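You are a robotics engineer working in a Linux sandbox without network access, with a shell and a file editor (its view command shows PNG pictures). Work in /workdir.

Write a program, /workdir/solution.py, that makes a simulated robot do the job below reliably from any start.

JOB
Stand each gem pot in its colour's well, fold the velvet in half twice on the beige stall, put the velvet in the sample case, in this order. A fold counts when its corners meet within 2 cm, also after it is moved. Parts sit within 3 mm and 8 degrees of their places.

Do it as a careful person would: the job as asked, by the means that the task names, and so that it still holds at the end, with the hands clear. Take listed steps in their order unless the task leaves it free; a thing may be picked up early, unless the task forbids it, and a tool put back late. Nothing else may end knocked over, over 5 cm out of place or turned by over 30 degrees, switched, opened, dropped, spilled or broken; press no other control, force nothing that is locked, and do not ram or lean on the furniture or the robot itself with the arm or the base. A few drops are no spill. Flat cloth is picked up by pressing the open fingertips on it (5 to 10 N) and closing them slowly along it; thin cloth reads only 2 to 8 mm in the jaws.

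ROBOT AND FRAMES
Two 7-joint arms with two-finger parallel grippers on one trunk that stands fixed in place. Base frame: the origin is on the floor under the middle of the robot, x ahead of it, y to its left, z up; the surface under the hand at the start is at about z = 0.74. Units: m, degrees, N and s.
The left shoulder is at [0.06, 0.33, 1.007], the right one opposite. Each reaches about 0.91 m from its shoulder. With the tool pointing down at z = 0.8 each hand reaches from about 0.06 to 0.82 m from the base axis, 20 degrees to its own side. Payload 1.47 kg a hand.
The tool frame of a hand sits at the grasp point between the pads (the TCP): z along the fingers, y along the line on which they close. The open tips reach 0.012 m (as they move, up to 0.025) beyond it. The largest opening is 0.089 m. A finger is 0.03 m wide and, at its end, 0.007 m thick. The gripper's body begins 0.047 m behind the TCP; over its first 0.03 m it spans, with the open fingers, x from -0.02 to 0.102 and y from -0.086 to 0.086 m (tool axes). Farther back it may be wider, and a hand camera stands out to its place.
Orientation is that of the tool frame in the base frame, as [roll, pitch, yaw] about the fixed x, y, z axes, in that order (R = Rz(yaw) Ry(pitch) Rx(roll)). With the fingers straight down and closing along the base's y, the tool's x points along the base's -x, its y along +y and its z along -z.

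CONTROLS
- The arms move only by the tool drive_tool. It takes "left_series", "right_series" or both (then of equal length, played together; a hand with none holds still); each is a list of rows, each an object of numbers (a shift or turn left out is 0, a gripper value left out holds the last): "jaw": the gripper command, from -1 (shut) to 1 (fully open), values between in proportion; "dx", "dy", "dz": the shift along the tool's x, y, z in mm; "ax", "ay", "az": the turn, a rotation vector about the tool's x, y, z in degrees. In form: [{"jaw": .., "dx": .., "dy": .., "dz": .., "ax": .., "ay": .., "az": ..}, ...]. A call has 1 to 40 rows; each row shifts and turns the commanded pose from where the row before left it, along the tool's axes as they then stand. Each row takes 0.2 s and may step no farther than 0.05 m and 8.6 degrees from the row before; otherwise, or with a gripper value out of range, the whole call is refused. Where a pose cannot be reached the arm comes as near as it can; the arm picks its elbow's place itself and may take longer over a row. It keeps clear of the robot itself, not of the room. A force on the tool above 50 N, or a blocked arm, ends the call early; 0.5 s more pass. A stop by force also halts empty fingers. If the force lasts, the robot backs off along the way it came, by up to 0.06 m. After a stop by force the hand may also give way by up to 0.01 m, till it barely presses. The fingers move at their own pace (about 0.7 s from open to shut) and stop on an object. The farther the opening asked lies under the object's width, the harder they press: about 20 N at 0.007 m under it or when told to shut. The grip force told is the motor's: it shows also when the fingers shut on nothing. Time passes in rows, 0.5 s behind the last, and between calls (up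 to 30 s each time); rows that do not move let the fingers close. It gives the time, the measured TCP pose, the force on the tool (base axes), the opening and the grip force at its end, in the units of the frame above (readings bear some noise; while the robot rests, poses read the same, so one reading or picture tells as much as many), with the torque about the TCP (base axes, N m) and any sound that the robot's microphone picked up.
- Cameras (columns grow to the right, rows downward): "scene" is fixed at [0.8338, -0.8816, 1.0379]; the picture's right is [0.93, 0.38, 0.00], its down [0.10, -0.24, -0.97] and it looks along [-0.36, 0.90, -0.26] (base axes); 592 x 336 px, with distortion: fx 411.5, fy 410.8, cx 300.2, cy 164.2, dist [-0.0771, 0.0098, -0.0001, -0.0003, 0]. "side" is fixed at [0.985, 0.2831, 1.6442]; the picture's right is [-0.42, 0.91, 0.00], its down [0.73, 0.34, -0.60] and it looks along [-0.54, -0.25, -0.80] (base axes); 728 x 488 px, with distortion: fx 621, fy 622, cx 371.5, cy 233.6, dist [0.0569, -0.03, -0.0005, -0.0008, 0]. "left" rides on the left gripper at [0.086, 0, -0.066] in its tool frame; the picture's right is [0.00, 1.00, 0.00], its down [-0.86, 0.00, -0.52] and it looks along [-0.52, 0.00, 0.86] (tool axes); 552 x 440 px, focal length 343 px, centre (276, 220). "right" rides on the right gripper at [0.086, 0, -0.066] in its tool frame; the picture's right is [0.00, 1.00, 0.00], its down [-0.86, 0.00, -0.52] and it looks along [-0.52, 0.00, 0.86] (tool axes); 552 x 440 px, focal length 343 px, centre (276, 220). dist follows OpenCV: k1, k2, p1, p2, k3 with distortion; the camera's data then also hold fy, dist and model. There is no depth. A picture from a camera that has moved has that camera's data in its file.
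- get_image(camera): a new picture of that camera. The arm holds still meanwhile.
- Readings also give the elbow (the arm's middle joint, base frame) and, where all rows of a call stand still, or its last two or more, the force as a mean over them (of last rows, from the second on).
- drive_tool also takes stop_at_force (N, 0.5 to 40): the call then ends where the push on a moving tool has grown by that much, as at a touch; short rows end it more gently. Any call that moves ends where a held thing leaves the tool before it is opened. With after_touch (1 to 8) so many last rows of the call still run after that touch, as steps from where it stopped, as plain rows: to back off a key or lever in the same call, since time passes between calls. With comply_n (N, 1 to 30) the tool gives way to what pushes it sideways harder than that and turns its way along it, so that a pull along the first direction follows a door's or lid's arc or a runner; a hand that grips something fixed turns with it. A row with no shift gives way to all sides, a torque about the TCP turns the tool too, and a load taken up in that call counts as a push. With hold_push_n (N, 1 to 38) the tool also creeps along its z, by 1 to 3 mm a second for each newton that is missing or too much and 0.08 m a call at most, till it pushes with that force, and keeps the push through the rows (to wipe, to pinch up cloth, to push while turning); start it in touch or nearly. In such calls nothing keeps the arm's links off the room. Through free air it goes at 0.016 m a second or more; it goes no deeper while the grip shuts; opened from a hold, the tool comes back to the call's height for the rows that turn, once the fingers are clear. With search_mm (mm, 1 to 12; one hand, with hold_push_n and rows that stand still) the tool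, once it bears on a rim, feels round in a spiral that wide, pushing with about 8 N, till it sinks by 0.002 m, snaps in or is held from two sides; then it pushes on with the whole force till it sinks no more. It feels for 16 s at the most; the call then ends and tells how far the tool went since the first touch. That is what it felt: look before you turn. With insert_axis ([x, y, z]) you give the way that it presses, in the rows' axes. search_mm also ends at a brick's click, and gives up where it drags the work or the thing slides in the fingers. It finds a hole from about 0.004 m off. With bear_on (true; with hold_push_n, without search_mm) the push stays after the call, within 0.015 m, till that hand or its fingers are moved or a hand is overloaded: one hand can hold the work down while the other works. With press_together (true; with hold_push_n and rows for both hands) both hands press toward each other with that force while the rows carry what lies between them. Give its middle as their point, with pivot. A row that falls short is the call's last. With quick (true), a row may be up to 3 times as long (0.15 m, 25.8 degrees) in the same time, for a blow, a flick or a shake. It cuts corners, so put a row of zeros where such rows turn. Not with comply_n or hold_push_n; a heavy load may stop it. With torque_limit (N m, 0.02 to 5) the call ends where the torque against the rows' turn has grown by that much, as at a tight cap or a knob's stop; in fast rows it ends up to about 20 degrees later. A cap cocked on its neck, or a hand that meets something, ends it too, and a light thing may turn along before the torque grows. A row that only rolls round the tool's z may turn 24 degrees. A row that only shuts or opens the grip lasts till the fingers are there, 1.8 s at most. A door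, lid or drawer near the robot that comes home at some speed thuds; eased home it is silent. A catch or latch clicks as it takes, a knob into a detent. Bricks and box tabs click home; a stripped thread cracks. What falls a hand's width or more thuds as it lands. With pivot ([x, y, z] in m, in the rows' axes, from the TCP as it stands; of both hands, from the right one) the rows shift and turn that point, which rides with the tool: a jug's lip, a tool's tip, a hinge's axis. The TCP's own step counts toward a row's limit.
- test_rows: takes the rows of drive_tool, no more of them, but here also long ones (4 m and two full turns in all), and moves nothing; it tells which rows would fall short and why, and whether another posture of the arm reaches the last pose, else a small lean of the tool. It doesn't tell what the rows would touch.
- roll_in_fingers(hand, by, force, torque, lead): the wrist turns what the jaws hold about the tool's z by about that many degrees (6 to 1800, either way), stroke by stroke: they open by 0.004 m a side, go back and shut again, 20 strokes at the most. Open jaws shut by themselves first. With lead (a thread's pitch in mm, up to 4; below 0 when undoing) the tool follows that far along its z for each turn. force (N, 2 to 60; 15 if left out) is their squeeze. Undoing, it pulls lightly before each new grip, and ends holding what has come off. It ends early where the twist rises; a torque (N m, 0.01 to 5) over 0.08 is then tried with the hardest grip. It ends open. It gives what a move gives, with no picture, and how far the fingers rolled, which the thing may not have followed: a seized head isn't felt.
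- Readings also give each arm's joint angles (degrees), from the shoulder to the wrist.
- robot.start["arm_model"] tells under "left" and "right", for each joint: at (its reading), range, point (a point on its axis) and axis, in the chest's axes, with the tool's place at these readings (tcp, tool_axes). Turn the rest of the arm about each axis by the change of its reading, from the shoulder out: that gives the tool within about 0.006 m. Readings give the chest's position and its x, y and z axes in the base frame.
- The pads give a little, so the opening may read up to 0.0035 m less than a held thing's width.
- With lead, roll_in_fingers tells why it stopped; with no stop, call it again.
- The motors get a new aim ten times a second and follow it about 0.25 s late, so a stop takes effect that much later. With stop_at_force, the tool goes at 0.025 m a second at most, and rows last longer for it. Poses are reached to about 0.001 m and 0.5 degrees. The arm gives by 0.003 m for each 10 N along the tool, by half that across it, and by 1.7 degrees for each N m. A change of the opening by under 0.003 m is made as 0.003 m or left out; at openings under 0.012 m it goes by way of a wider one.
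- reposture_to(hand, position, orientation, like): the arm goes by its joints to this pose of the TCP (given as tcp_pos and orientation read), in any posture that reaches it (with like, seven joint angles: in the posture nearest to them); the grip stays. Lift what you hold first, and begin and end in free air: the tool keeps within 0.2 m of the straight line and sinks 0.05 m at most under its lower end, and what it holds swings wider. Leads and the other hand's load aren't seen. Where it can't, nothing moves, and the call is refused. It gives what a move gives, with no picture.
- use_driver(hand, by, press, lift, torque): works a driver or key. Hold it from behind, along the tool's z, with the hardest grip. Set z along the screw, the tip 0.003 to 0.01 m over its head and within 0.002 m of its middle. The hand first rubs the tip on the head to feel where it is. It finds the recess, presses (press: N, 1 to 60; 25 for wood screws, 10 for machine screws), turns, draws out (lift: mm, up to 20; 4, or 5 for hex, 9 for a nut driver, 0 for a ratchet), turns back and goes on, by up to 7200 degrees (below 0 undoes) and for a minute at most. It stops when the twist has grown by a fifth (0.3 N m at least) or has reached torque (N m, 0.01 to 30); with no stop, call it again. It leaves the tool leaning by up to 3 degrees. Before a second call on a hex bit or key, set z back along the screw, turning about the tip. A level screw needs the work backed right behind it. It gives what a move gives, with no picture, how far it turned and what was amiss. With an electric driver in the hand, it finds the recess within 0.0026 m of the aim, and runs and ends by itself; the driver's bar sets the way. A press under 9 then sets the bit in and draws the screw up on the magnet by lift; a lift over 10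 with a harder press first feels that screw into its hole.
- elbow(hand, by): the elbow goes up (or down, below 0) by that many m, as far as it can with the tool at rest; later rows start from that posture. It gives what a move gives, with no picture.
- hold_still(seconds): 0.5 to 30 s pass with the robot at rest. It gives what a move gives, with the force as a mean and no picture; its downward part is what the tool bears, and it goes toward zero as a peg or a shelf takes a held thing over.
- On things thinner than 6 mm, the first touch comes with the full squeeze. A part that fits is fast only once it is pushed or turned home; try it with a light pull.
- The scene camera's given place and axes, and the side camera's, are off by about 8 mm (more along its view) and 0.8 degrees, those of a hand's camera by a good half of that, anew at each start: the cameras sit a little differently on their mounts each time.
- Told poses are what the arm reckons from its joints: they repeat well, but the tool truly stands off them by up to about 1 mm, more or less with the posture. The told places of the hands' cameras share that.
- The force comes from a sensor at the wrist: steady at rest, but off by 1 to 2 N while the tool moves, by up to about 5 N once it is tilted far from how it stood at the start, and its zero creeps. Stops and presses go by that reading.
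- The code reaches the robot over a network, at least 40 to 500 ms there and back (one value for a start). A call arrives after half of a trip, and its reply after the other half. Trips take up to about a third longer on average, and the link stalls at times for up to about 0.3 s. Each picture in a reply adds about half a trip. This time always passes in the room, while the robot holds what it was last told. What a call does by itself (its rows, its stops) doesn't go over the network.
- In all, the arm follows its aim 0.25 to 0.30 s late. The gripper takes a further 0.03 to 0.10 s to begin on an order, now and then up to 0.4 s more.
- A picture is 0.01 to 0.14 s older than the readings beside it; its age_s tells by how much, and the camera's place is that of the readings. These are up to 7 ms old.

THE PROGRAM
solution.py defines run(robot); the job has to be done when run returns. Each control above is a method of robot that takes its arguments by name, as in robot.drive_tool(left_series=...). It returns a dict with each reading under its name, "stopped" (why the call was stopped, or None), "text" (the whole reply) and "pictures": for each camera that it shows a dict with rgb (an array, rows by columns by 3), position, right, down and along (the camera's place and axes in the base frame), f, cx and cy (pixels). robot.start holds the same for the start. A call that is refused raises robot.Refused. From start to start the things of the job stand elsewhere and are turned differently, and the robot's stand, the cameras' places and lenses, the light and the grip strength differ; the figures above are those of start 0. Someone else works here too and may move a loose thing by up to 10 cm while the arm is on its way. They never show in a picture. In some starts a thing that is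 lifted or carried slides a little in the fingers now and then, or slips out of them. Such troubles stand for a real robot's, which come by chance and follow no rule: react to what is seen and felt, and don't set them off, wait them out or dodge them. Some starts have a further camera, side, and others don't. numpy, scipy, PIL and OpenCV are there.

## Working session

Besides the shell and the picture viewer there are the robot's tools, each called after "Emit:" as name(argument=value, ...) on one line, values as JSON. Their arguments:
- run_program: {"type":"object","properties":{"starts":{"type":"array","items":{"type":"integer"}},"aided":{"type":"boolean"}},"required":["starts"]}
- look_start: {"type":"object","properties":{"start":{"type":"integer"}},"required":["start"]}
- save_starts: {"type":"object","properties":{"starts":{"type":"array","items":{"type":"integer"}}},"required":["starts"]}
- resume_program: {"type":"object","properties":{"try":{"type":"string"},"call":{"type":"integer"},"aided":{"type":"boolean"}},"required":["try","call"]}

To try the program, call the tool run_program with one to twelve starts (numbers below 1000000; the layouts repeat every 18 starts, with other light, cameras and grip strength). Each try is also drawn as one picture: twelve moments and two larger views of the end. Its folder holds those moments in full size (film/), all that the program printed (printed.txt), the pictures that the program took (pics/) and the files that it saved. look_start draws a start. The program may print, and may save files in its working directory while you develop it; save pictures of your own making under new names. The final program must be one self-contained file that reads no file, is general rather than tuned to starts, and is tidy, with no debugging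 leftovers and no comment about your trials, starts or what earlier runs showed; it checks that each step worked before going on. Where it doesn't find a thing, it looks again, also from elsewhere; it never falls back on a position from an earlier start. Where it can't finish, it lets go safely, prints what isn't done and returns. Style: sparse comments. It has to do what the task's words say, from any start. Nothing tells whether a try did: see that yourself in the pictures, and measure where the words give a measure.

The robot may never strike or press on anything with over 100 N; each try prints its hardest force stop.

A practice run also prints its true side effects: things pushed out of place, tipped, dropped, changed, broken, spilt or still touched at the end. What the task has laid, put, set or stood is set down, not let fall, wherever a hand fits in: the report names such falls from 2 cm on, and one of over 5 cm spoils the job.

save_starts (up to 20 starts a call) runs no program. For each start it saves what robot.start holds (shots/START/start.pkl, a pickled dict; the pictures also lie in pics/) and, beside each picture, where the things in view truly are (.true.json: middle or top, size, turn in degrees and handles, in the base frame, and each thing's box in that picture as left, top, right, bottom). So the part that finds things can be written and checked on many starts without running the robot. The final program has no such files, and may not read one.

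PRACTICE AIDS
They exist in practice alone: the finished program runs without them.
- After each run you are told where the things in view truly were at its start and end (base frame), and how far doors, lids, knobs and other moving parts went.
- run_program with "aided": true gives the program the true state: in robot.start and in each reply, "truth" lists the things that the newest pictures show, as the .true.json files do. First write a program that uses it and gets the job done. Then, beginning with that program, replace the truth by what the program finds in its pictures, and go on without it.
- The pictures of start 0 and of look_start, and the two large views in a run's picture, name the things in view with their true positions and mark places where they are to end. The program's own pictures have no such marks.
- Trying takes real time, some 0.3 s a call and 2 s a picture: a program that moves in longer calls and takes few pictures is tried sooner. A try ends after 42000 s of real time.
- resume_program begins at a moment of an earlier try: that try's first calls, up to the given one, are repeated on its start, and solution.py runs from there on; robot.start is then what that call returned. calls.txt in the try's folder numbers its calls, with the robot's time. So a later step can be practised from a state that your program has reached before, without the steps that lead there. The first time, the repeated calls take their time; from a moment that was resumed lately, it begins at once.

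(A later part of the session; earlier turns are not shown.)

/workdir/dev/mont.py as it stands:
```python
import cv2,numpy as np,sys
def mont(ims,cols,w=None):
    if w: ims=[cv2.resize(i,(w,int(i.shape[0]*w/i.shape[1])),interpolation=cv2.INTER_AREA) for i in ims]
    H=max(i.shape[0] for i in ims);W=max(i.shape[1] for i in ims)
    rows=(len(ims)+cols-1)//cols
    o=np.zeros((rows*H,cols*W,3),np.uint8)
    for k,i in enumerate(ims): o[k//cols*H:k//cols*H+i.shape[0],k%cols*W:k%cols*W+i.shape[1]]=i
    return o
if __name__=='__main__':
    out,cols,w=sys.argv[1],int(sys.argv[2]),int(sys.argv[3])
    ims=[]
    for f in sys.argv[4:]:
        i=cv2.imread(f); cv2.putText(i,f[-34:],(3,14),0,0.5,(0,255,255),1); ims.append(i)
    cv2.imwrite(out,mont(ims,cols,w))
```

View /workdir/dev/hand.png

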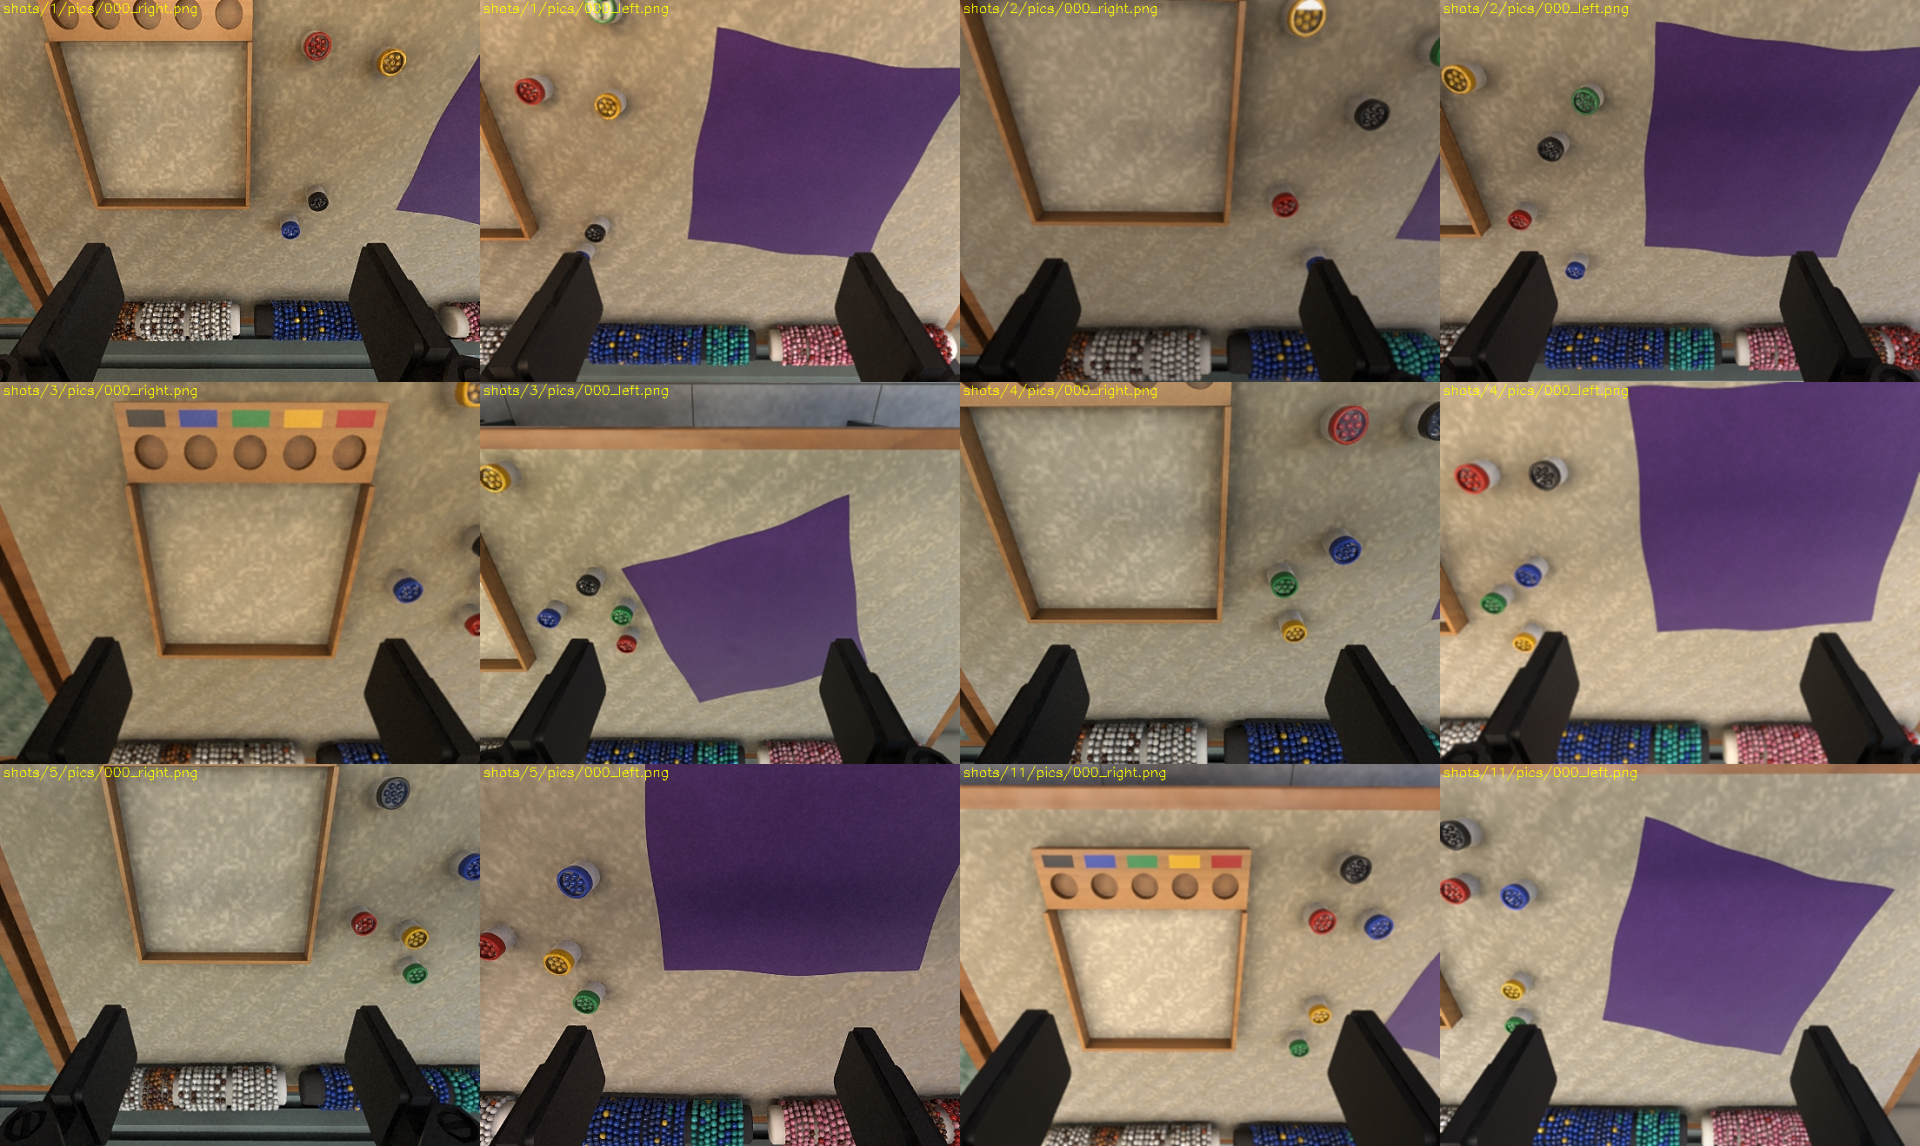

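```bash
cd /workdir; cat > dev/lib0.py <<'E'
import numpy as np, cv2, pickle, time
from scipy.spatial.transform import Rotation as Rot
HANDS=('left','right')
DOWN=Rot.from_matrix([[-1,0,0],[0,1,0],[0,0,-1]])
def ori(yaw=0,pitch=0,roll=0):
    return Rot.from_euler('z',yaw,degrees=True)*DOWN*Rot.from_euler('YX',[pitch,roll],degrees=True)
def jaw(w): return float(np.clip(w/0.089*2-1,-1,1))
class Bot:
    def __init__(s,robot):
        s.r=robot; s.s=robot.start; s.n=0
    def pose(s,h): return np.array(s.s[h+'_tcp_pos']),Rot.from_euler('xyz',s.s[h+'_orientation'],degrees=True)
    def show(s,tag,hs=HANDS):
        print(tag,'t=%.1f'%s.s['time'],'STOP:%s'%s.s['stopped'] if s.s['stopped'] else '')
        for h in hs: print('   ',h,s.s[h+'_tcp_pos'],s.s[h+'_orientation'],'F',s.s[h+'_wrist_force'],'w',s.s[h+'_width'],s.s[h+'_grasp_force'],s.s[h+'_joint angles'])
    def drive(s,rows,**k):
        s.s=s.r.drive_tool(**{h+'_series':v for h,v in rows.items()},**k); return s.s
    def rows(s,paths,step=0.04,turn=8.0):
        cur={h:s.pose(h) for h in paths}; out={h:[] for h in paths}
        for i in range(len(next(iter(paths.values())))):
            n=1
            for h in paths:
                p,R=paths[h][i][:2]
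                n=max(n,int(np.ceil(np.linalg.norm(np.array(p)-cur[h][0])/step)),int(np.ceil(np.degrees((cur[h][1].inv()*R).magnitude())/turn)))
            for h in paths:
                w=paths[h][i]; p0,R0=cur[h]; d=(np.array(w[0])-p0)/n; rv=(R0.inv()*w[1]).as_rotvec()/n
                for k in range(n):
                    t=(R0*Rot.from_rotvec(rv*k)).inv().apply(d)*1000
                    r=dict(zip(('dx','dy','dz','ax','ay','az'),map(float,[*t,*np.degrees(rv)])))
                    if len(w)>2 and w[2] is not None: r['jaw']=jaw(w[2])
                    out[h].append(r)
                cur[h]=(np.array(w[0],float),w[1])
        return out
    def go(s,paths,step=0.04,turn=8.0,**k):
        rows=s.rows(paths,step,turn); n=len(next(iter(rows.values())))
        for i in range(0,n,40):
            s.drive({h:v[i:i+40] for h,v in rows.items()},**k)
            if s.s['stopped']: break
        return s.s
    def move(s,h,p,R,w=None,**k): return s.go({h:[(p,R,w)]},**k)
    def pic(s,c):
        r=s.r.get_image(camera=c); s.last=r; return r['pictures'][c]
    def truth(s,name='velvet',c='side'):
        s.pic(c)
        for t in s.last.get('truth',[]):
            if t['name']==name: return t
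E
cat > dev/e1.py <<'E'
def run(robot):
    b=Bot(robot)
    print([k for k in robot.start], robot.start['truth'])
    t0=time.time()
    r=b.move('right',[0.33,-0.305,0.90],ori(0)); print(r['text']); print(list(r), list(r['pictures']), time.time()-t0)
    b.pic('right'); print(b.last['text'], list(b.last), time.time()-t0)
    b.move('right',[0.33,-0.305,0.86],ori(60)); b.show('a'); b.pic('right')
    b.move('right',[0.33,-0.305,0.86],ori(-60)); b.show('b'); b.pic('right')
    b.move('right',[0.478,-0.105,0.81],ori(0)); b.show('c'); b.pic('right')
    b.move('right',[0.40,-0.15,0.92],ori(70,-25)); b.show('d')
    b.move('left',[0.37,0.10,0.80],ori(0),0.04); b.show('e')
    b.pic('left')
    b.move('left',[0.37,0.10,0.745],ori(0),step=0.004,stop_at_force=4); b.show('touch'); print(b.s['text'])
    b.pic('left');b.pic('right')
    b.drive({'left':[{'jaw':jaw(w)} for w in np.r_[0.04,0.04,0.04,np.linspace(0.04,0,12),0,0]]},hold_push_n=7); b.show('pinch'); print(b.s['text'])
    b.pic('left');b.pic('right')
    b.move('left',[0.39,0.12,0.86],ori(0),step=0.015); b.show('lift')
    b.pic('left');b.pic('right')
    print(b.truth(), time.time()-t0)
E
cat dev/lib0.py dev/e1.py > solution.py
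```

```text
(no output)
```

Emit:
run_program(starts=[8], aided=true)

```text
start 8: the program ran to its end; ended at 30 s after 21 calls; force stops 0; side effects: viewing cloth is still touched; picture: runs/002_start8/film.png
truly, at the start (base frame, m): red gem pot middle [0.665, -0.123, 0.757], turned 55.0 degrees; yellow gem pot middle [0.542, -0.105, 0.757], turned -120.0 degrees; green gem pot middle [0.478, -0.105, 0.757], turned -88.0 degrees; blue gem pot middle [0.314, -0.049, 0.757], turned -63.0 degrees; black gem pot middle [0.454, -0.003, 0.757], turned 90.0 degrees; velvet middle [0.508, 0.232, 0.74], its own corners [[0.336, 0.394, 0.741], [0.347, 0.071, 0.741], [0.67, 0.076, 0.742], [0.658, 0.4, 0.741]], 100% lying open; beige stall top [0.585, 0.01, 0.74], turned -90.0 degrees; sample case top [0.48, -0.305, 0.746], turned -90.0 degrees; sample case middle [0.448, -0.305, 0.755], turned -90.0 degrees
truly, at the end (base frame, m): red gem pot middle [0.665, -0.123, 0.757], turned 55.0 degrees; yellow gem pot middle [0.542, -0.105, 0.757], turned -120.0 degrees; green gem pot middle [0.478, -0.105, 0.757], turned -88.0 degrees; blue gem pot middle [0.314, -0.049, 0.757], turned -63.0 degrees; black gem pot middle [0.454, -0.003, 0.757], turned 90.0 degrees; velvet middle [0.501, 0.221, 0.757], its own corners [[0.317, 0.357, 0.741], [0.366, 0.115, 0.815], [0.656, 0.069, 0.741], [0.639, 0.391, 0.741]], 90% lying open; beige stall top [0.585, 0.01, 0.74], turned -90.0 degrees; sample case top [0.48, -0.305, 0.746], turned -90.0 degrees; sample case middle [0.448, -0.305, 0.755], turned -90.0 degrees
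ft_grasp_force: 0.0
left_joint angles: [42.9, 8.3, -6.1, 146.6, 2.3, 25.1, -145.2]
left_elbow: [0.133, 0.2699, 1.289]
right_tcp_pos: [0.4007, -0.1488, 0.9194]
right_orientation: [179.7, 24.9, -110.4]
right_wrist_force: [-0.2, 0.0, -0.1]
right_moment: [-0.01, -0.04, -0.02]
right_width: 0.0889
right_grasp_force: 0.1
right_joint angles: [108.0, -103.5, -67.0, 147.3, -79.8, 88.8, -175.1]
right_elbow: [0.1948, -0.5912, 0.959]
left joints allow a turn about the tool's z of: [30.0, -360.0]
chest position: [-0.0001, 0.0001, 1.007]
chest axes: [[1.0, 0.0, 0.0], [0.0, 1.0, 0.0], [0.0, 0.0, 1.0]]
stopped in row 11 (left hand): the force on the tool changed by as much as was asked; the commanded pose now lies on the row's line, as far along as the tool got
pinch t=26.1 
    left [0.3716, 0.0993, 0.766] [-179.9, 0.1, 179.9] F [-1.1, 1.9, 9.0] w 0.0021 27.7 [42.7, 8.5, -5.9, 146.3, 2.2, 25.2, -145.2]
    right [0.4006, -0.1489, 0.9194] [179.8, 24.9, -110.4] F [-0.3, -0.2, -0.1] w 0.0889 0.1 [107.9, -103.4, -67.0, 147.3, -79.8, 88.8, -175.1]
time: 26.1
left_tcp_pos: [0.3716, 0.0993, 0.766]
left_orientation: [-179.9, 0.1, 179.9]
left_wrist_force: [-1.1, 1.9, 9.0]
left_mean force: [-0.35, 0.77, 7.08]
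left_moment: [0.04, 0.01, 0.0]
left_width: 0.0021
left_grasp_force: 27.7
left_joint angles: [42.7, 8.5, -5.9, 146.3, 2.2, 25.2, -145.2]
left_elbow: [0.133, 0.2699, 1.289]
right_tcp_pos: [0.4006, -0.1489, 0.9194]
right_orientation: [179.8, 24.9, -110.4]
right_wrist_force: [-0.3, -0.2, -0.1]
right_mean force: [-0.2, -0.02, -0.1]
right_moment: [0.02, -0.04, -0.01]
right_width: 0.0889
right_grasp_force: 0.1
right_joint angles: [107.9, -103.4, -67.0, 147.3, -79.8, 88.8, -175.1]
right_elbow: [0.1948, -0.5912, 0.959]
left joints allow a turn about the tool's z of: [30.0, -360.0]
chest position: [-0.0002, 0.0001, 1.007]
chest axes: [[1.0, 0.0, 0.0001], [0.0, 1.0, 0.0], [-0.0001, 0.0, 1.0]]
lift t=28.8 
    left [0.3886, 0.1208, 0.8563] [-180.0, 0.0, 179.9] F [-0.1, 0.0, 0.0] w 0.0021 27.8 [40.0, -5.3, -7.5, 142.8, -0.9, 42.4, -146.9]
    right [0.4007, -0.1488, 0.9194] [179.7, 24.9, -110.4] F [-0.4, 0.2, 0.1] w 0.0889 0.0 [107.9, -103.4, -67.0, 147.3, -79.8, 88.8, -175.1]
{'name': 'velvet', 'centre': [0.501, 0.221, 0.757], 'corners': [[0.656, 0.069, 0.741], [0.639, 0.391, 0.741], [0.317, 0.357, 0.741], [0.366, 0.115, 0.815]], 'top_z': 0.846, 'own_corners': [[0.317, 0.357, 0.741], [0.366, 0.115, 0.815], [0.656, 0.069, 0.741], [0.639, 0.391, 0.741]], 'lies_open': 0.9} 49.26947617530823
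```

```bash
cd /workdir; ls runs/002_start8 runs/002_start8/pics; cut -c1-420 runs/002_start8/printed.txt | grep -v -E '^(left|right)_|^chest' | head -40; cat runs/002_start8/calls.txt | cut -c1-150; python3 dev/mont.py dev/m.png 4 480 runs/002_start8/pics/*.png
```

```text
runs/002_start8:
calls.txt
film
film.png
pics
printed.txt
solution.py

runs/002_start8/pics:
000_left.json
000_left.png
000_right.json
000_right.png
000_scene.json
000_scene.png
000_side.json
000_side.png
002_right.json
002_right.png
004_right.json
004_right.png
007_right.json
007_right.png
009_right.json
009_right.png
013_left.json
013_left.png
016_left.json
016_left.png
017_right.json
017_right.png
020_left.json
020_left.png
021_right.json
021_right.png
023_left.json
023_left.png
024_right.json
024_right.png
025_side.json
025_side.png
['stopped', 'text', 'time', 'left_tcp_pos', 'left_orientation', 'left_wrist_force', 'left_moment', 'left_width', 'left_grasp_force', 'left_joint angles', 'left_elbow', 'right_tcp_pos', 'right_orientation', 'right_wrist_force', 'right_moment', 'right_width', 'right_grasp_force', 'right_joint angles', 'right_elbow', 'chest position', 'chest axes', 'truth', 'pictures', 'arm_model'] [{'name': 'red gem pot', 'centre': [0.
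time: 1.7
right joints allow a turn about the tool's z of: [360.0, -60.0]
['stopped', 'text', 'time', 'left_tcp_pos', 'left_orientation', 'left_wrist_force', 'left_moment', 'left_width', 'left_grasp_force', 'left_joint angles', 'left_elbow', 'right_tcp_pos', 'right_orientation', 'right_wrist_force', 'right_moment', 'right_width', 'right_grasp_force', 'right_joint angles', 'right_elbow', "right joints allow a turn about the tool's z of", 'chest position', 'chest axes', 'truth', 'pictures'] 
taken ['stopped', 'text', 'taken', 'truth', 'pictures'] 1.5858335494995117
a t=4.3 
    left [0.4358, 0.1561, 1.0622] [-179.9, 0.0, -179.9] F [0.1, -0.1, 0.1] w 0.0889 0.0 [40.0, -13.2, -13.5, 114.8, -3.1, 78.0, -152.4]
    right [0.3316, -0.3056, 0.8605] [179.9, 0.1, -119.6] F [0.1, 0.0, -0.4] w 0.0889 0.1 [88.2, -104.2, -66.1, 156.0, -73.6, 112.4, -175.9]
b t=8.5 
    left [0.4357, 0.1561, 1.0623] [-179.9, 0.0, -179.9] F [-0.1, -0.1, 0.0] w 0.0889 0.0 [40.0, -13.1, -13.5, 114.7, -3.0, 78.0, -152.4]
    right [0.3289, -0.3046, 0.8611] [-179.6, 0.2, 119.2] F [0.0, 0.0, 0.0] w 0.0889 0.1 [79.3, -83.6, -66.6, 157.5, -65.8, 93.2, -60.4]
c t=11.9 
    left [0.4357, 0.156, 1.0623] [-179.9, 0.0, -179.9] F [-0.1, -0.1, -0.1] w 0.0889 0.0 [40.0, -13.1, -13.5, 114.7, -3.0, 78.0, -152.4]
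    right [0.4767, -0.1049, 0.811] [179.8, 0.3, -179.6] F [-0.2, 0.2, 0.1] w 0.0889 0.1 [135.5, -79.7, -87.3, 120.8, -80.0, 86.7, -104.1]
d t=15.7 
    left [0.4357, 0.1561, 1.0623] [-179.9, 0.0, -179.9] F [0.0, 0.0, 0.1] w 0.0889 0.1 [40.0, -13.1, -13.5, 114.7, -3.0, 78.0, -152.4]
    right [0.4009, -0.149, 0.9202] [179.8, 24.9, -110.3] F [0.1, 0.0, 0.1] w 0.0889 0.1 [108.0, -103.4, -66.9, 147.2, -79.7, 88.9, -175.1]
e t=17.8 
    left [0.3702, 0.0999, 0.7996] [-179.9, 0.1, -179.8] F [0.0, 0.0, -0.2] w 0.0395 0.0 [43.6, 2.4, -7.0, 146.1, 0.5, 31.4, -143.6]
    right [0.4007, -0.1489, 0.9194] [179.8, 24.9, -110.3] F [-0.2, -0.1, -0.2] w 0.0889 0.0 [108.0, -103.4, -67.0, 147.3, -79.8, 88.8, -175.1]
touch t=21.0 STOP:stopped in row 11 (left hand): the force on the tool changed by as much as was asked; the commanded pose now lies on the row's line, as far along as the tool got
    left [0.3703, 0.1001, 0.7659] [-179.9, 0.0, -180.0] F [0.0, 0.0, 0.6] w 0.0395 0.0 [42.9, 8.3, -6.1, 146.6, 2.3, 25.1, -145.2]
    right [0.4007, -0.1488, 0.9194] [179.7, 24.9, -110.4] F [-0.2, 0.0, -0.1] w 0.0889 0.1 [108.0, -103.5, -67.0, 147.3, -79.8, 88.8, -175.1]
time: 21.0
left joints allow a turn about the tool's z of: [30.0, -360.0]
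stopped in row 11 (left hand): the force on the tool changed by as much as was asked; the commanded pose now lies on the row's line, as far along as the tool got
pinch t=26.1 
    left [0.3716, 0.0993, 0.766] [-179.9, 0.1, 179.9] F [-1.1, 1.9, 9.0] w 0.0021 27.7 [42.7, 8.5, -5.9, 146.3, 2.2, 25.2, -145.2]
    right [0.4006, -0.1489, 0.9194] [179.8, 24.9, -110.4] F [-0.3, -0.2, -0.1] w 0.0889 0.1 [107.9, -103.4, -67.0, 147.3, -79.8, 88.8, -175.1]
time: 26.1
left joints allow a turn about the tool's z of: [30.0, -360.0]
lift t=28.8 
    left [0.3886, 0.1208, 0.8563] [-180.0, 0.0, 179.9] F [-0.1, 0.0, 0.0] w 0.0021 27.8 [40.0, -5.3, -7.5, 142.8, -0.9, 42.4, -146.9]
    right [0.4007, -0.1488, 0.9194] [179.7, 24.9, -110.4] F [-0.4, 0.2, 0.1] w 0.0889 0.0 [107.9, -103.4, -67.0, 147.3, -79.8, 88.8, -175.1]
{'name': 'velvet', 'centre': [0.501, 0.221, 0.757], 'corners': [[0.656, 0.069, 0.741], [0.639, 0.391, 0.741], [0.317, 0.357, 0.741], [0.366, 0.115, 0.815]], 'top_z': 0.846, 'own_corners': [[0.317, 0.357, 0.741], [0.366, 0.115, 0.815], [0.656, 0.069, 0.741], [0.639, 0.391, 0.741]], 'lies_open': 0.9} 49.26947617530823
1 1.7 s drive_tool
2 1.9 s get_image
3 4.3 s drive_tool
4 4.5 s get_image
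5 8.5 s drive_tool
6 8.7 s get_image
7 11.9 s drive_tool
8 12.1 s get_image
9 15.7 s drive_tool
10 17.8 s drive_tool
11 18.0 s get_image
12 21.0 s drive_tool
13 21.2 s get_image
14 21.5 s get_image
15 26.1 s drive_tool
16 26.3 s get_image
17 26.6 s get_image
18 28.8 s drive_tool
19 29.0 s get_image
20 29.3 s get_image
21 29.6 s get_image
```

View /workdir/dev/m.png

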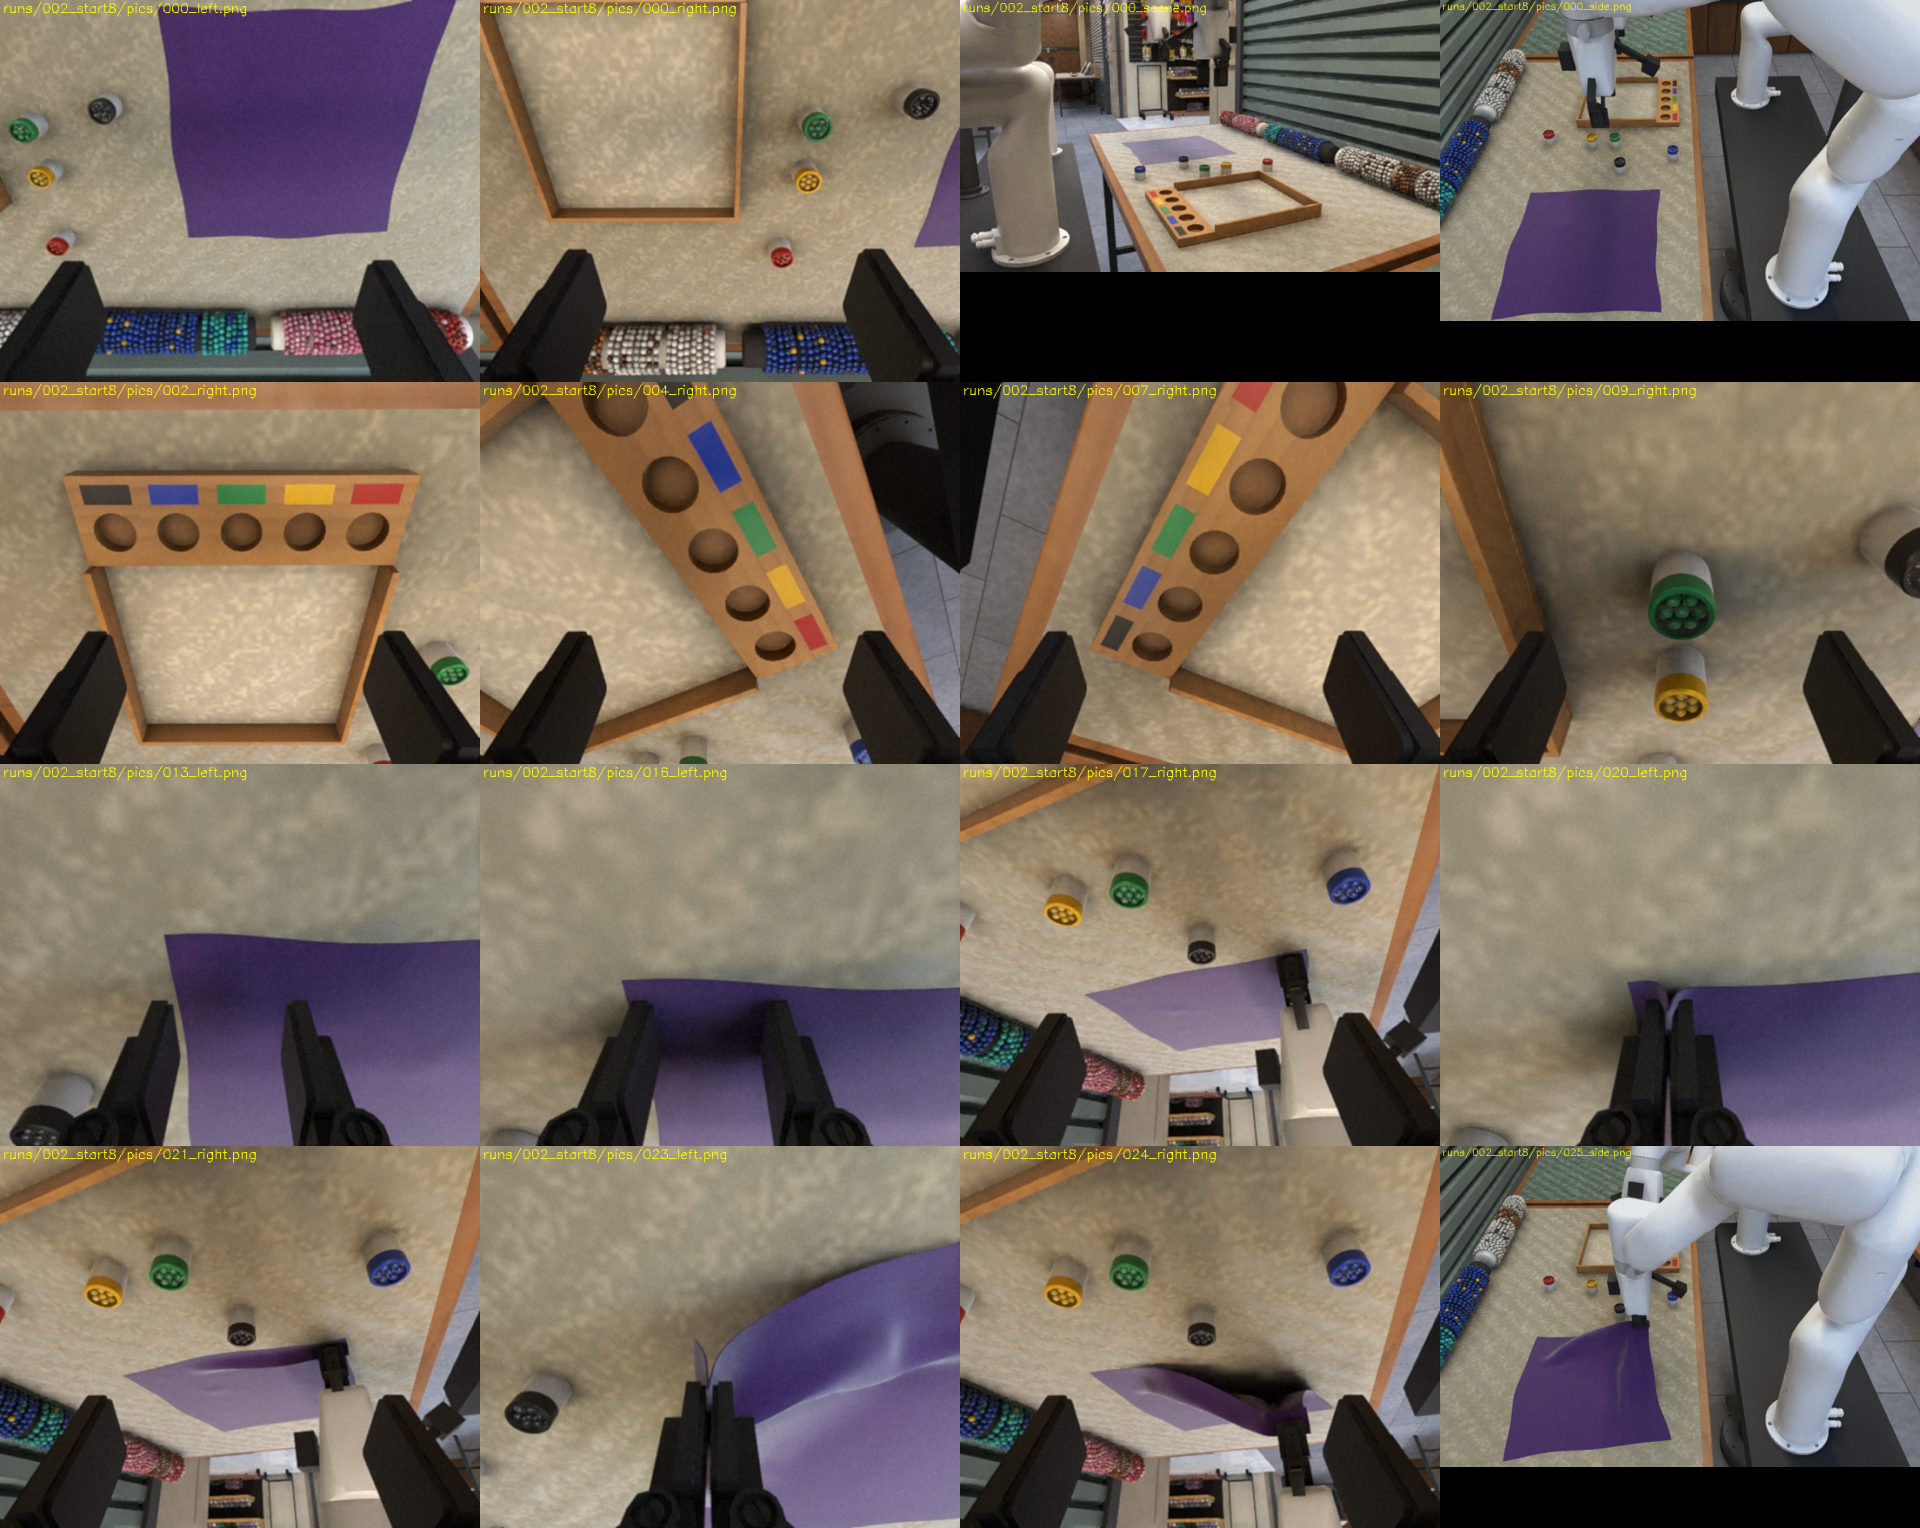

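```bash
cd /workdir; cat > dev/lib1.py <<'E'
import numpy as np, cv2, pickle, time
from scipy.spatial.transform import Rotation as Rot
HANDS=('left','right')
def ori(psi=0,lean=0,toward=None):
    """camera side heads psi; the fingertips lean by `lean` toward heading `toward`"""
    R=Rot.from_euler('z',psi,degrees=True)*Rot.from_euler('x',180,degrees=True)
    t=np.radians(psi if toward is None else toward)
    return Rot.from_rotvec(np.radians(lean)*np.array([np.sin(t),-np.cos(t),0]))*R
def jaw(w): return float(np.clip(w/0.089*2-1,-1,1))
def head(v): return float(np.degrees(np.arctan2(v[1],v[0])))
def unit(v): v=np.asarray(v,float); return v/np.linalg.norm(v)
def at(p,z): return np.array([p[0],p[1],z])
class Arm:
    def __init__(s,m,chest):
        s.q0=np.radians(m['at']); s.lim=np.radians(m['range']); s.pt=np.array(m['point'])+chest
        s.ax=np.array([unit(a) for a in m['axis']]); s.tcp=np.array(m['tcp'])+chest; s.R0=np.array(m['tool_axes']).T
        s.sh=s.pt[0]
    def fk(s,q):
        R=np.eye(3); t=np.zeros(3); P=[];A=[]
        Rs=Rot.from_rotvec(s.ax*(q-s.q0)[:,None]).as_matrix()
        for i in range(7):
            P.append(R@s.pt[i]+t); A.append(R@s.ax[i])
            t=t+R@(s.pt[i]-Rs[i]@s.pt[i]); R=R@Rs[i]
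        return R@s.tcp+t,R@s.R0,np.array(P),np.array(A)
    def ik(s,p,R):
        R=R.as_matrix(); w=p-0.25*R[:,2]-s.sh; h=np.arctan2(w[1],w[0]); sg=s.ax[0][2]
        q=np.array([sg*h,0.2,0,2.0,0,0.9,0]); R1=s.fk(q)[1]; a=s.fk(q)[3][6]
        q[6]=np.arctan2(np.cross(R1[:,0],R[:,0])@a,R1[:,0]@R[:,0])
        for it in range(60):
            p1,R1,P,A=s.fk(q)
            e=np.r_[p-p1,0.3*Rot.from_matrix(R@R1.T).as_rotvec(),-0.1*q[2]]
            if np.linalg.norm(e)<1e-4: return np.degrees(q)
            J=np.vstack([np.cross(A,p1-P).T,0.3*A.T,0.1*np.eye(7)[2]])
            d=np.linalg.solve(J.T@J+1e-4*np.eye(7),J.T@e); d*=min(1,0.4/np.abs(d).max())
            q=np.clip(q+d,s.lim[:,0]+0.05,s.lim[:,1]-0.05)
class Bot:
    def __init__(s,robot):
        s.r=robot; s.s=robot.start
        s.arm={h:Arm(robot.start['arm_model'][h],np.array(robot.start['chest position'])) for h in HANDS} if 'arm_model' in robot.start else None
        s.cmd={h:s.meas(h) for h in HANDS}
    def meas(s,h): return np.array(s.s[h+'_tcp_pos']),Rot.from_euler('xyz',s.s[h+'_orientation'],degrees=True)
    def pose(s,h): return s.cmd[h]
    def show(s,tag,hs=HANDS):
        print(tag,'t=%.1f'%s.s['time'],'STOP:%s'%s.s['stopped'][:70] if s.s['stopped'] else '')
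        for h in hs: print('   ',h,s.s[h+'_tcp_pos'],'err',np.round((s.meas(h)[0]-s.cmd[h][0])*1000,1),np.round(np.degrees((s.meas(h)[1]*s.cmd[h][1].inv()).as_rotvec()),1),'F',s.s[h+'_wrist_force'],'w',s.s[h+'_width'],s.s[h+'_grasp_force'],np.round(s.s[h+'_joint angles']))
    def drive(s,rows,**k):
        s.s=s.r.drive_tool(**{h+'_series':v for h,v in rows.items()},**k)
        for h in rows:
            if s.s['stopped'] or 'hold_push_n' in k: s.cmd[h]=s.meas(h); continue
            p,R=s.cmd[h]
            for r in rows[h]:
                p=p+R.apply([r.get(a,0)/1000 for a in ('dx','dy','dz')]); R=R*Rot.from_rotvec([r.get(a,0) for a in ('ax','ay','az')],degrees=True)
            s.cmd[h]=(p,R)
        return s.s
    def repost(s,h,p,R):
        q=s.arm[h].ik(np.array(p),R)
        s.s=s.r.reposture_to(hand=h,position=[float(x) for x in p],orientation=[float(x) for x in R.as_euler('xyz',degrees=True)],like=[float(x) for x in q])
        s.cmd[h]=(np.array(p,float),R)
    def rows(s,paths,step=0.04,turn=8.0):
        cur={h:s.pose(h) for h in paths}; out={h:[] for h in paths}
        for i in range(len(next(iter(paths.values())))):
            n=1
            for h in paths:
                p,R=paths[h][i][:2]
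                n=max(n,int(np.ceil(np.linalg.norm(np.array(p)-cur[h][0])/step)),int(np.ceil(np.degrees((cur[h][1].inv()*R).magnitude())/turn)))
            for h in paths:
                w=paths[h][i]; p0,R0=cur[h]; d=(np.array(w[0])-p0)/n; rv=(R0.inv()*w[1]).as_rotvec()/n
                for k in range(n):
                    t=(R0*Rot.from_rotvec(rv*k)).inv().apply(d)*1000
                    r=dict(zip(('dx','dy','dz','ax','ay','az'),map(float,[*t,*np.degrees(rv)])))
                    if len(w)>2 and w[2] is not None: r['jaw']=jaw(w[2])
                    out[h].append(r)
                cur[h]=(np.array(w[0],float),w[1])
        return out
    def go(s,paths,step=0.04,turn=8.0,**k):
        rows=s.rows(paths,step,turn); n=len(next(iter(rows.values())))
        for i in range(0,n,40):
            s.drive({h:v[i:i+40] for h,v in rows.items()},**k)
            if s.s['stopped']: break
        return s.s
    def move(s,h,p,R,w=None,**k): return s.go({h:[(p,R,w)]},**k)
    def pic(s,c):
        r=s.r.get_image(camera=c); s.last=r; return r['pictures'][c]
    def truth(s,c='side',name='velvet'):
        s.pic(c)
        for t in s.last.get('truth',[]):
            if t['name']==name:
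                print('   TRUTH',t['own_corners'],t['top_z'],t['lies_open']); return np.array(t['own_corners'])
def tip(p,R,l=0.025): return np.array(p)-R.apply([0,0,l])
E
cat > dev/t.py <<'E'
import sys; sys.path.insert(0,'dev')
from lib1 import *
d=pickle.load(open('shots/0/start.pkl','rb'))
for h,sg in (('left',1),('right',-1)):
    a=Arm(d['arm_model'][h],np.array(d['chest position']))
    print(np.round(a.fk(np.zeros(7))[2]-a.sh,3), np.round(a.fk(np.zeros(7))[0]-a.sh,3))
    for psi in (0,90,-90,150): 
        t=time.time(); print(h,psi,np.round(a.ik(np.array([0.5,0.1*sg,0.77]),ori(psi))),time.time()-t)
a=Arm(d['arm_model']['left'],np.array(d['chest position']))
for z in (0.765,0.85,0.95,1.05,1.15):
  for lean in (-60,-45,-30,0,15,30,45,60):
    ok=[r for r in np.arange(0.1,1,0.01) if a.ik(np.array([0.06+r,0.33,z]),ori(90,lean,0)) is not None]
    print(z,lean,round(ok[0],2),round(ok[-1],2),end=' | ')
  print()
E
python3 dev/t.py
```

```text
[[ 0.     0.     0.   ]
 [-0.     0.     0.   ]
 [ 0.    -0.     0.293]
 [ 0.052  0.     0.293]
 [-0.025 -0.     0.636]
 [-0.025 -0.     0.636]
 [-0.101 -0.     0.733]] [-0.101 -0.     0.882]
left 0 [ 28.  23.   0. 123.  -0.  34.  28.] 0.0026760101318359375
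left 90 [ 28.  23.   0. 123.  -0.  34. 118.] 0.001928567886352539
left -90 [ 28.  23.   0. 123.  -0.  34. -62.] 0.0018477439880371094AttributeError: 'NoneType' object has no attribute 'rint'

The above exception was the direct cause of the following exception:

Traceback (most recent call last):
  File "/workdir/dev/t.py", line 8, in <module>
    t=time.time(); print(h,psi,np.round(a.ik(np.array([0.5,0.1*sg,0.77]),ori(psi))),time.time()-t)
                               ~~~~~~~~^^^^^^^^^^^^^^^^^^^^^^^^^^^^^^^^^^^^^^^^^^^^
TypeError: loop of ufunc does not support argument 0 of type NoneType which has no callable rint method
```

```bash
cd /workdir; sed -i 's/(0,90,-90,150)/(0,90,-90)/' dev/t.py; python3 dev/t.py | tail -8
```

```text
right 0 [ 28.  23.  -0. 123.  -0.  34.  28.] 0.0010709762573242188
right 90 [ 28.  23.  -0. 123.  -0.  34. -62.] 0.0010595321655273438
right -90 [ 28.  23.  -0. 123.  -0.  34. 118.] 0.0009942054748535156
0.765 -60 0.1 0.47 | 0.765 -45 0.1 0.52 | 0.765 -30 0.1 0.59 | 0.765 0 0.23 0.72 | 0.765 15 0.29 0.78 | 0.765 30 0.33 0.83 | 0.765 45 0.32 0.86 | 0.765 60 0.4 0.87 | 
0.85 -60 0.1 0.47 | 0.85 -45 0.1 0.52 | 0.85 -30 0.1 0.58 | 0.85 0 0.2 0.71 | 0.85 15 0.28 0.78 | 0.85 30 0.34 0.83 | 0.85 45 0.38 0.87 | 0.85 60 0.37 0.89 | 
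0.95 -60 0.1 0.45 | 0.95 -45 0.1 0.5 | 0.95 -30 0.1 0.56 | 0.95 0 0.1 0.69 | 0.95 15 0.12 0.76 | 0.95 30 0.28 0.82 | 0.95 45 0.37 0.87 | 0.95 60 0.41 0.9 | 
1.05 -60 0.1 0.43 | 1.05 -45 0.1 0.46 | 1.05 -30 0.1 0.52 | 1.05 0 0.1 0.65 | 1.05 15 0.1 0.73 | 1.05 30 0.13 0.8 | 1.05 45 0.21 0.85 | 1.05 60 0.37 0.89 | 
1.15 -60 0.1 0.38 | 1.15 -45 0.1 0.41 | 1.15 -30 0.1 0.45 | 1.15 0 0.1 0.59 | 1.15 15 0.1 0.67 | 1.15 30 0.13 0.75 | 1.15 45 0.18 0.82 | 1.15 60 0.22 0.86 | 
```

```bash
cd /workdir; cat > dev/e2.py <<'E'
def pinch(b,grips,w=0.04,force=7):
    b.go({h:[(at(p,0.79),R,w),(at(p,0.772),R,w)] for h,(p,R) in grips.items()},step=0.02)
    for h,(p,R) in grips.items():
        b.move(h,at(p,0.75),R,step=0.003,stop_at_force=4); b.show('touch',[h])
        b.drive({h:[{'jaw':jaw(x)} for x in np.r_[w,w,w,np.linspace(w,0,12),0,0]]},hold_push_n=force); b.show('pinch',[h])
def run(robot):
    b=Bot(robot)
    A,B,C,D=b.truth()
    b.repost('right',[0.5,-0.15,0.88],ori(90,35+0,90)) ; b.show('obs')
    g=(C+D)/2; t=(A+B)/2; u=unit(t-g); m=0.028
    g=g+m*u; t=t-m*u; R=ori(head(-u))
    b.repost('left',at(g,0.86),R); b.show('above')
    pinch(b,{'left':(g,R)})
    b.pic('right'); b.pic('left')
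    L=np.linalg.norm(t-g)/2
    def pt(s): return at(g+(t-g)*s,0.766+0.006*s+0.75*L*np.sin(np.pi*s))
    for a,c in ((0,.25),(.25,.5),(.5,.75),(.75,1)):
        b.go({'left':[(pt(s),R) for s in np.linspace(a,c,9)[1:]]}); b.show('arc',['left']); b.pic('right'); b.truth()
    b.pic('left')
    b.drive({'left':[{'jaw':jaw(x)} for x in np.linspace(0,0.04,5)]}); b.pic('right'); b.pic('left')
    b.move('left',at(t,0.86),R,step=0.01); b.pic('right'); b.pic('left'); b.truth()
E
cat dev/lib1.py dev/e2.py > solution.py; cat > dev/v.sh <<'E'
#!/bin/bash
# usage: v.sh rundir [cols width skip]
d=$(ls -d runs/$1* | head -1); cut -c1-200 $d/printed.txt | tail -${5:-60}
python3 dev/mont.py dev/m.png ${2:-5} ${3:-380} $(ls $d/pics/*.png | grep -v /000_ | tail -n +${4:-1})
E
chmod +x dev/v.sh
```

```text
(no output)
```

Emit:
run_program(starts=[8], aided=true)

```text
start 8: the program ran to its end; ended at 36 s after 28 calls; force stops 0; side effects: none; picture: runs/003_start8/film.png
truly, at the start (base frame, m): red gem pot middle [0.665, -0.123, 0.757], turned 55.0 degrees; yellow gem pot middle [0.542, -0.105, 0.757], turned -120.0 degrees; green gem pot middle [0.478, -0.105, 0.757], turned -88.0 degrees; blue gem pot middle [0.314, -0.049, 0.757], turned -63.0 degrees; black gem pot middle [0.454, -0.003, 0.757], turned 90.0 degrees; velvet middle [0.508, 0.232, 0.74], its own corners [[0.336, 0.394, 0.741], [0.347, 0.071, 0.741], [0.67, 0.076, 0.742], [0.658, 0.4, 0.741]], 100% lying open; beige stall top [0.585, 0.01, 0.74], turned -90.0 degrees; sample case top [0.48, -0.305, 0.746], turned -90.0 degrees; sample case middle [0.448, -0.305, 0.755], turned -90.0 degrees
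truly, at the end (base frame, m): red gem pot middle [0.665, -0.123, 0.757], turned 55.0 degrees; yellow gem pot middle [0.542, -0.105, 0.757], turned -120.0 degrees; green gem pot middle [0.478, -0.105, 0.757], turned -88.0 degrees; blue gem pot middle [0.314, -0.049, 0.757], turned -63.0 degrees; black gem pot middle [0.454, -0.003, 0.757], turned 90.0 degrees; velvet middle [0.407, 0.229, 0.746], its own corners [[0.32, 0.387, 0.741], [0.36, 0.066, 0.741], [0.486, 0.188, 0.75], [0.488, 0.27, 0.742]], 40% lying open; beige stall top [0.585, 0.01, 0.74], turned -90.0 degrees; sample case top [0.48, -0.305, 0.746], turned -90.0 degrees; sample case middle [0.448, -0.305, 0.755], turned -90.0 degrees; bracelet roll middle [0.87, 0.01, 0.776], turned -91.0 degrees; bracelet roll middle [0.87, -0.38, 0.776], turned -89.0 degrees
   TRUTH [[0.336, 0.394, 0.741], [0.347, 0.071, 0.741], [0.67, 0.076, 0.742], [0.658, 0.4, 0.741]] 0.742 1.0
obs t=2.9 
    left [0.4358, 0.156, 1.0623] err [ 0.1 -0.1  0. ] [0. 0. 0.] F [0.1, 0.0, 0.0] w 0.0889 0.0 [  40.  -13.  -14.  115.   -3.   78. -152.]
    right [0.5005, -0.1497, 0.8797] err [ 0.5  0.3 -0.3] [0.1 0.1 0.2] F [-0.2, -0.1, 0.2] w 0.0889 0.1 [  11.    6.   -2.  130.   49.   49. -115.]
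above t=7.0 
    left [0.6356, 0.2376, 0.8596] err [-0.4  0.1 -0.4] [ 0.2  0.1 -0.3] F [-0.1, -0.2, 0.1] w 0.0889 0.0 [ 9. 28. -0. 97. -0. 55. 10.]
    right [0.5003, -0.1497, 0.8801] err [0.3 0.3 0.1] [ 0.  -0.1  0.1] F [-0.3, 0.1, 0.2] w 0.0889 0.0 [  11.    6.   -2.  130.   49.   49. -115.]
touch t=10.3 STOP:stopped in row 5 (left hand): the force on the tool changed by as much
    left [0.6363, 0.2372, 0.7655] err [0. 0. 0.] [0. 0. 0.] F [0.1, 0.0, 0.7] w 0.0395 0.4 [  9.  37.  -0. 100.  -0.  43.  10.]
pinch t=16.8 
    left [0.638, 0.2372, 0.7657] err [0. 0. 0.] [0. 0. 0.] F [-0.9, -0.3, 7.1] w 0.0021 27.9 [  9.  37.   0. 100.  -0.  43.  10.]
arc t=19.9 
    left [0.5681, 0.2362, 0.8329] err [-1.3 -0.2 -5.3] [ 0.2  0.2 -0.1] F [0.1, 0.0, -0.1] w 0.0021 27.9 [ 10.  19.   0. 116.  -0.  45.  12.]
   TRUTH [[0.342, 0.395, 0.741], [0.361, 0.071, 0.741], [0.652, 0.171, 0.742], [0.645, 0.313, 0.741]] 0.824 0.8
arc t=22.8 
    left [0.5013, 0.2354, 0.8647] err [-1.5  0.1 -4.3] [ 0.2  0.1 -0.1] F [0.1, -0.1, 0.0] w 0.0021 27.1 [ 11.   5.   1. 130.  -0.  46.  13.]
   TRUTH [[0.342, 0.395, 0.741], [0.361, 0.071, 0.741], [0.572, 0.213, 0.742], [0.566, 0.261, 0.741]] 0.855 0.59
arc t=25.8 
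    left [0.4354, 0.2342, 0.8369] err [-0.7  0.1 -4.3] [0.2 0.1 0. ] F [-0.1, -0.2, 0.2] w 0.0021 28.1 [ 12.  -3.   2. 144.  -0.  39.  15.]
   TRUTH [[0.342, 0.395, 0.741], [0.361, 0.071, 0.741], [0.53, 0.213, 0.741], [0.528, 0.262, 0.741]] 0.827 0.48
arc t=28.7 
    left [0.369, 0.2334, 0.7688] err [-0.5  0.4 -3.2] [0.2 0.1 0. ] F [0.6, -0.1, 1.4] w 0.0021 27.4 [ 14.  -2.   4. 159.  -0.  23.  18.]
   TRUTH [[0.321, 0.387, 0.741], [0.36, 0.066, 0.741], [0.492, 0.206, 0.744], [0.485, 0.268, 0.744]] 0.776 0.4
   TRUTH [[0.32, 0.387, 0.741], [0.36, 0.066, 0.741], [0.486, 0.188, 0.75], [0.488, 0.27, 0.742]] 0.781 0.4
```

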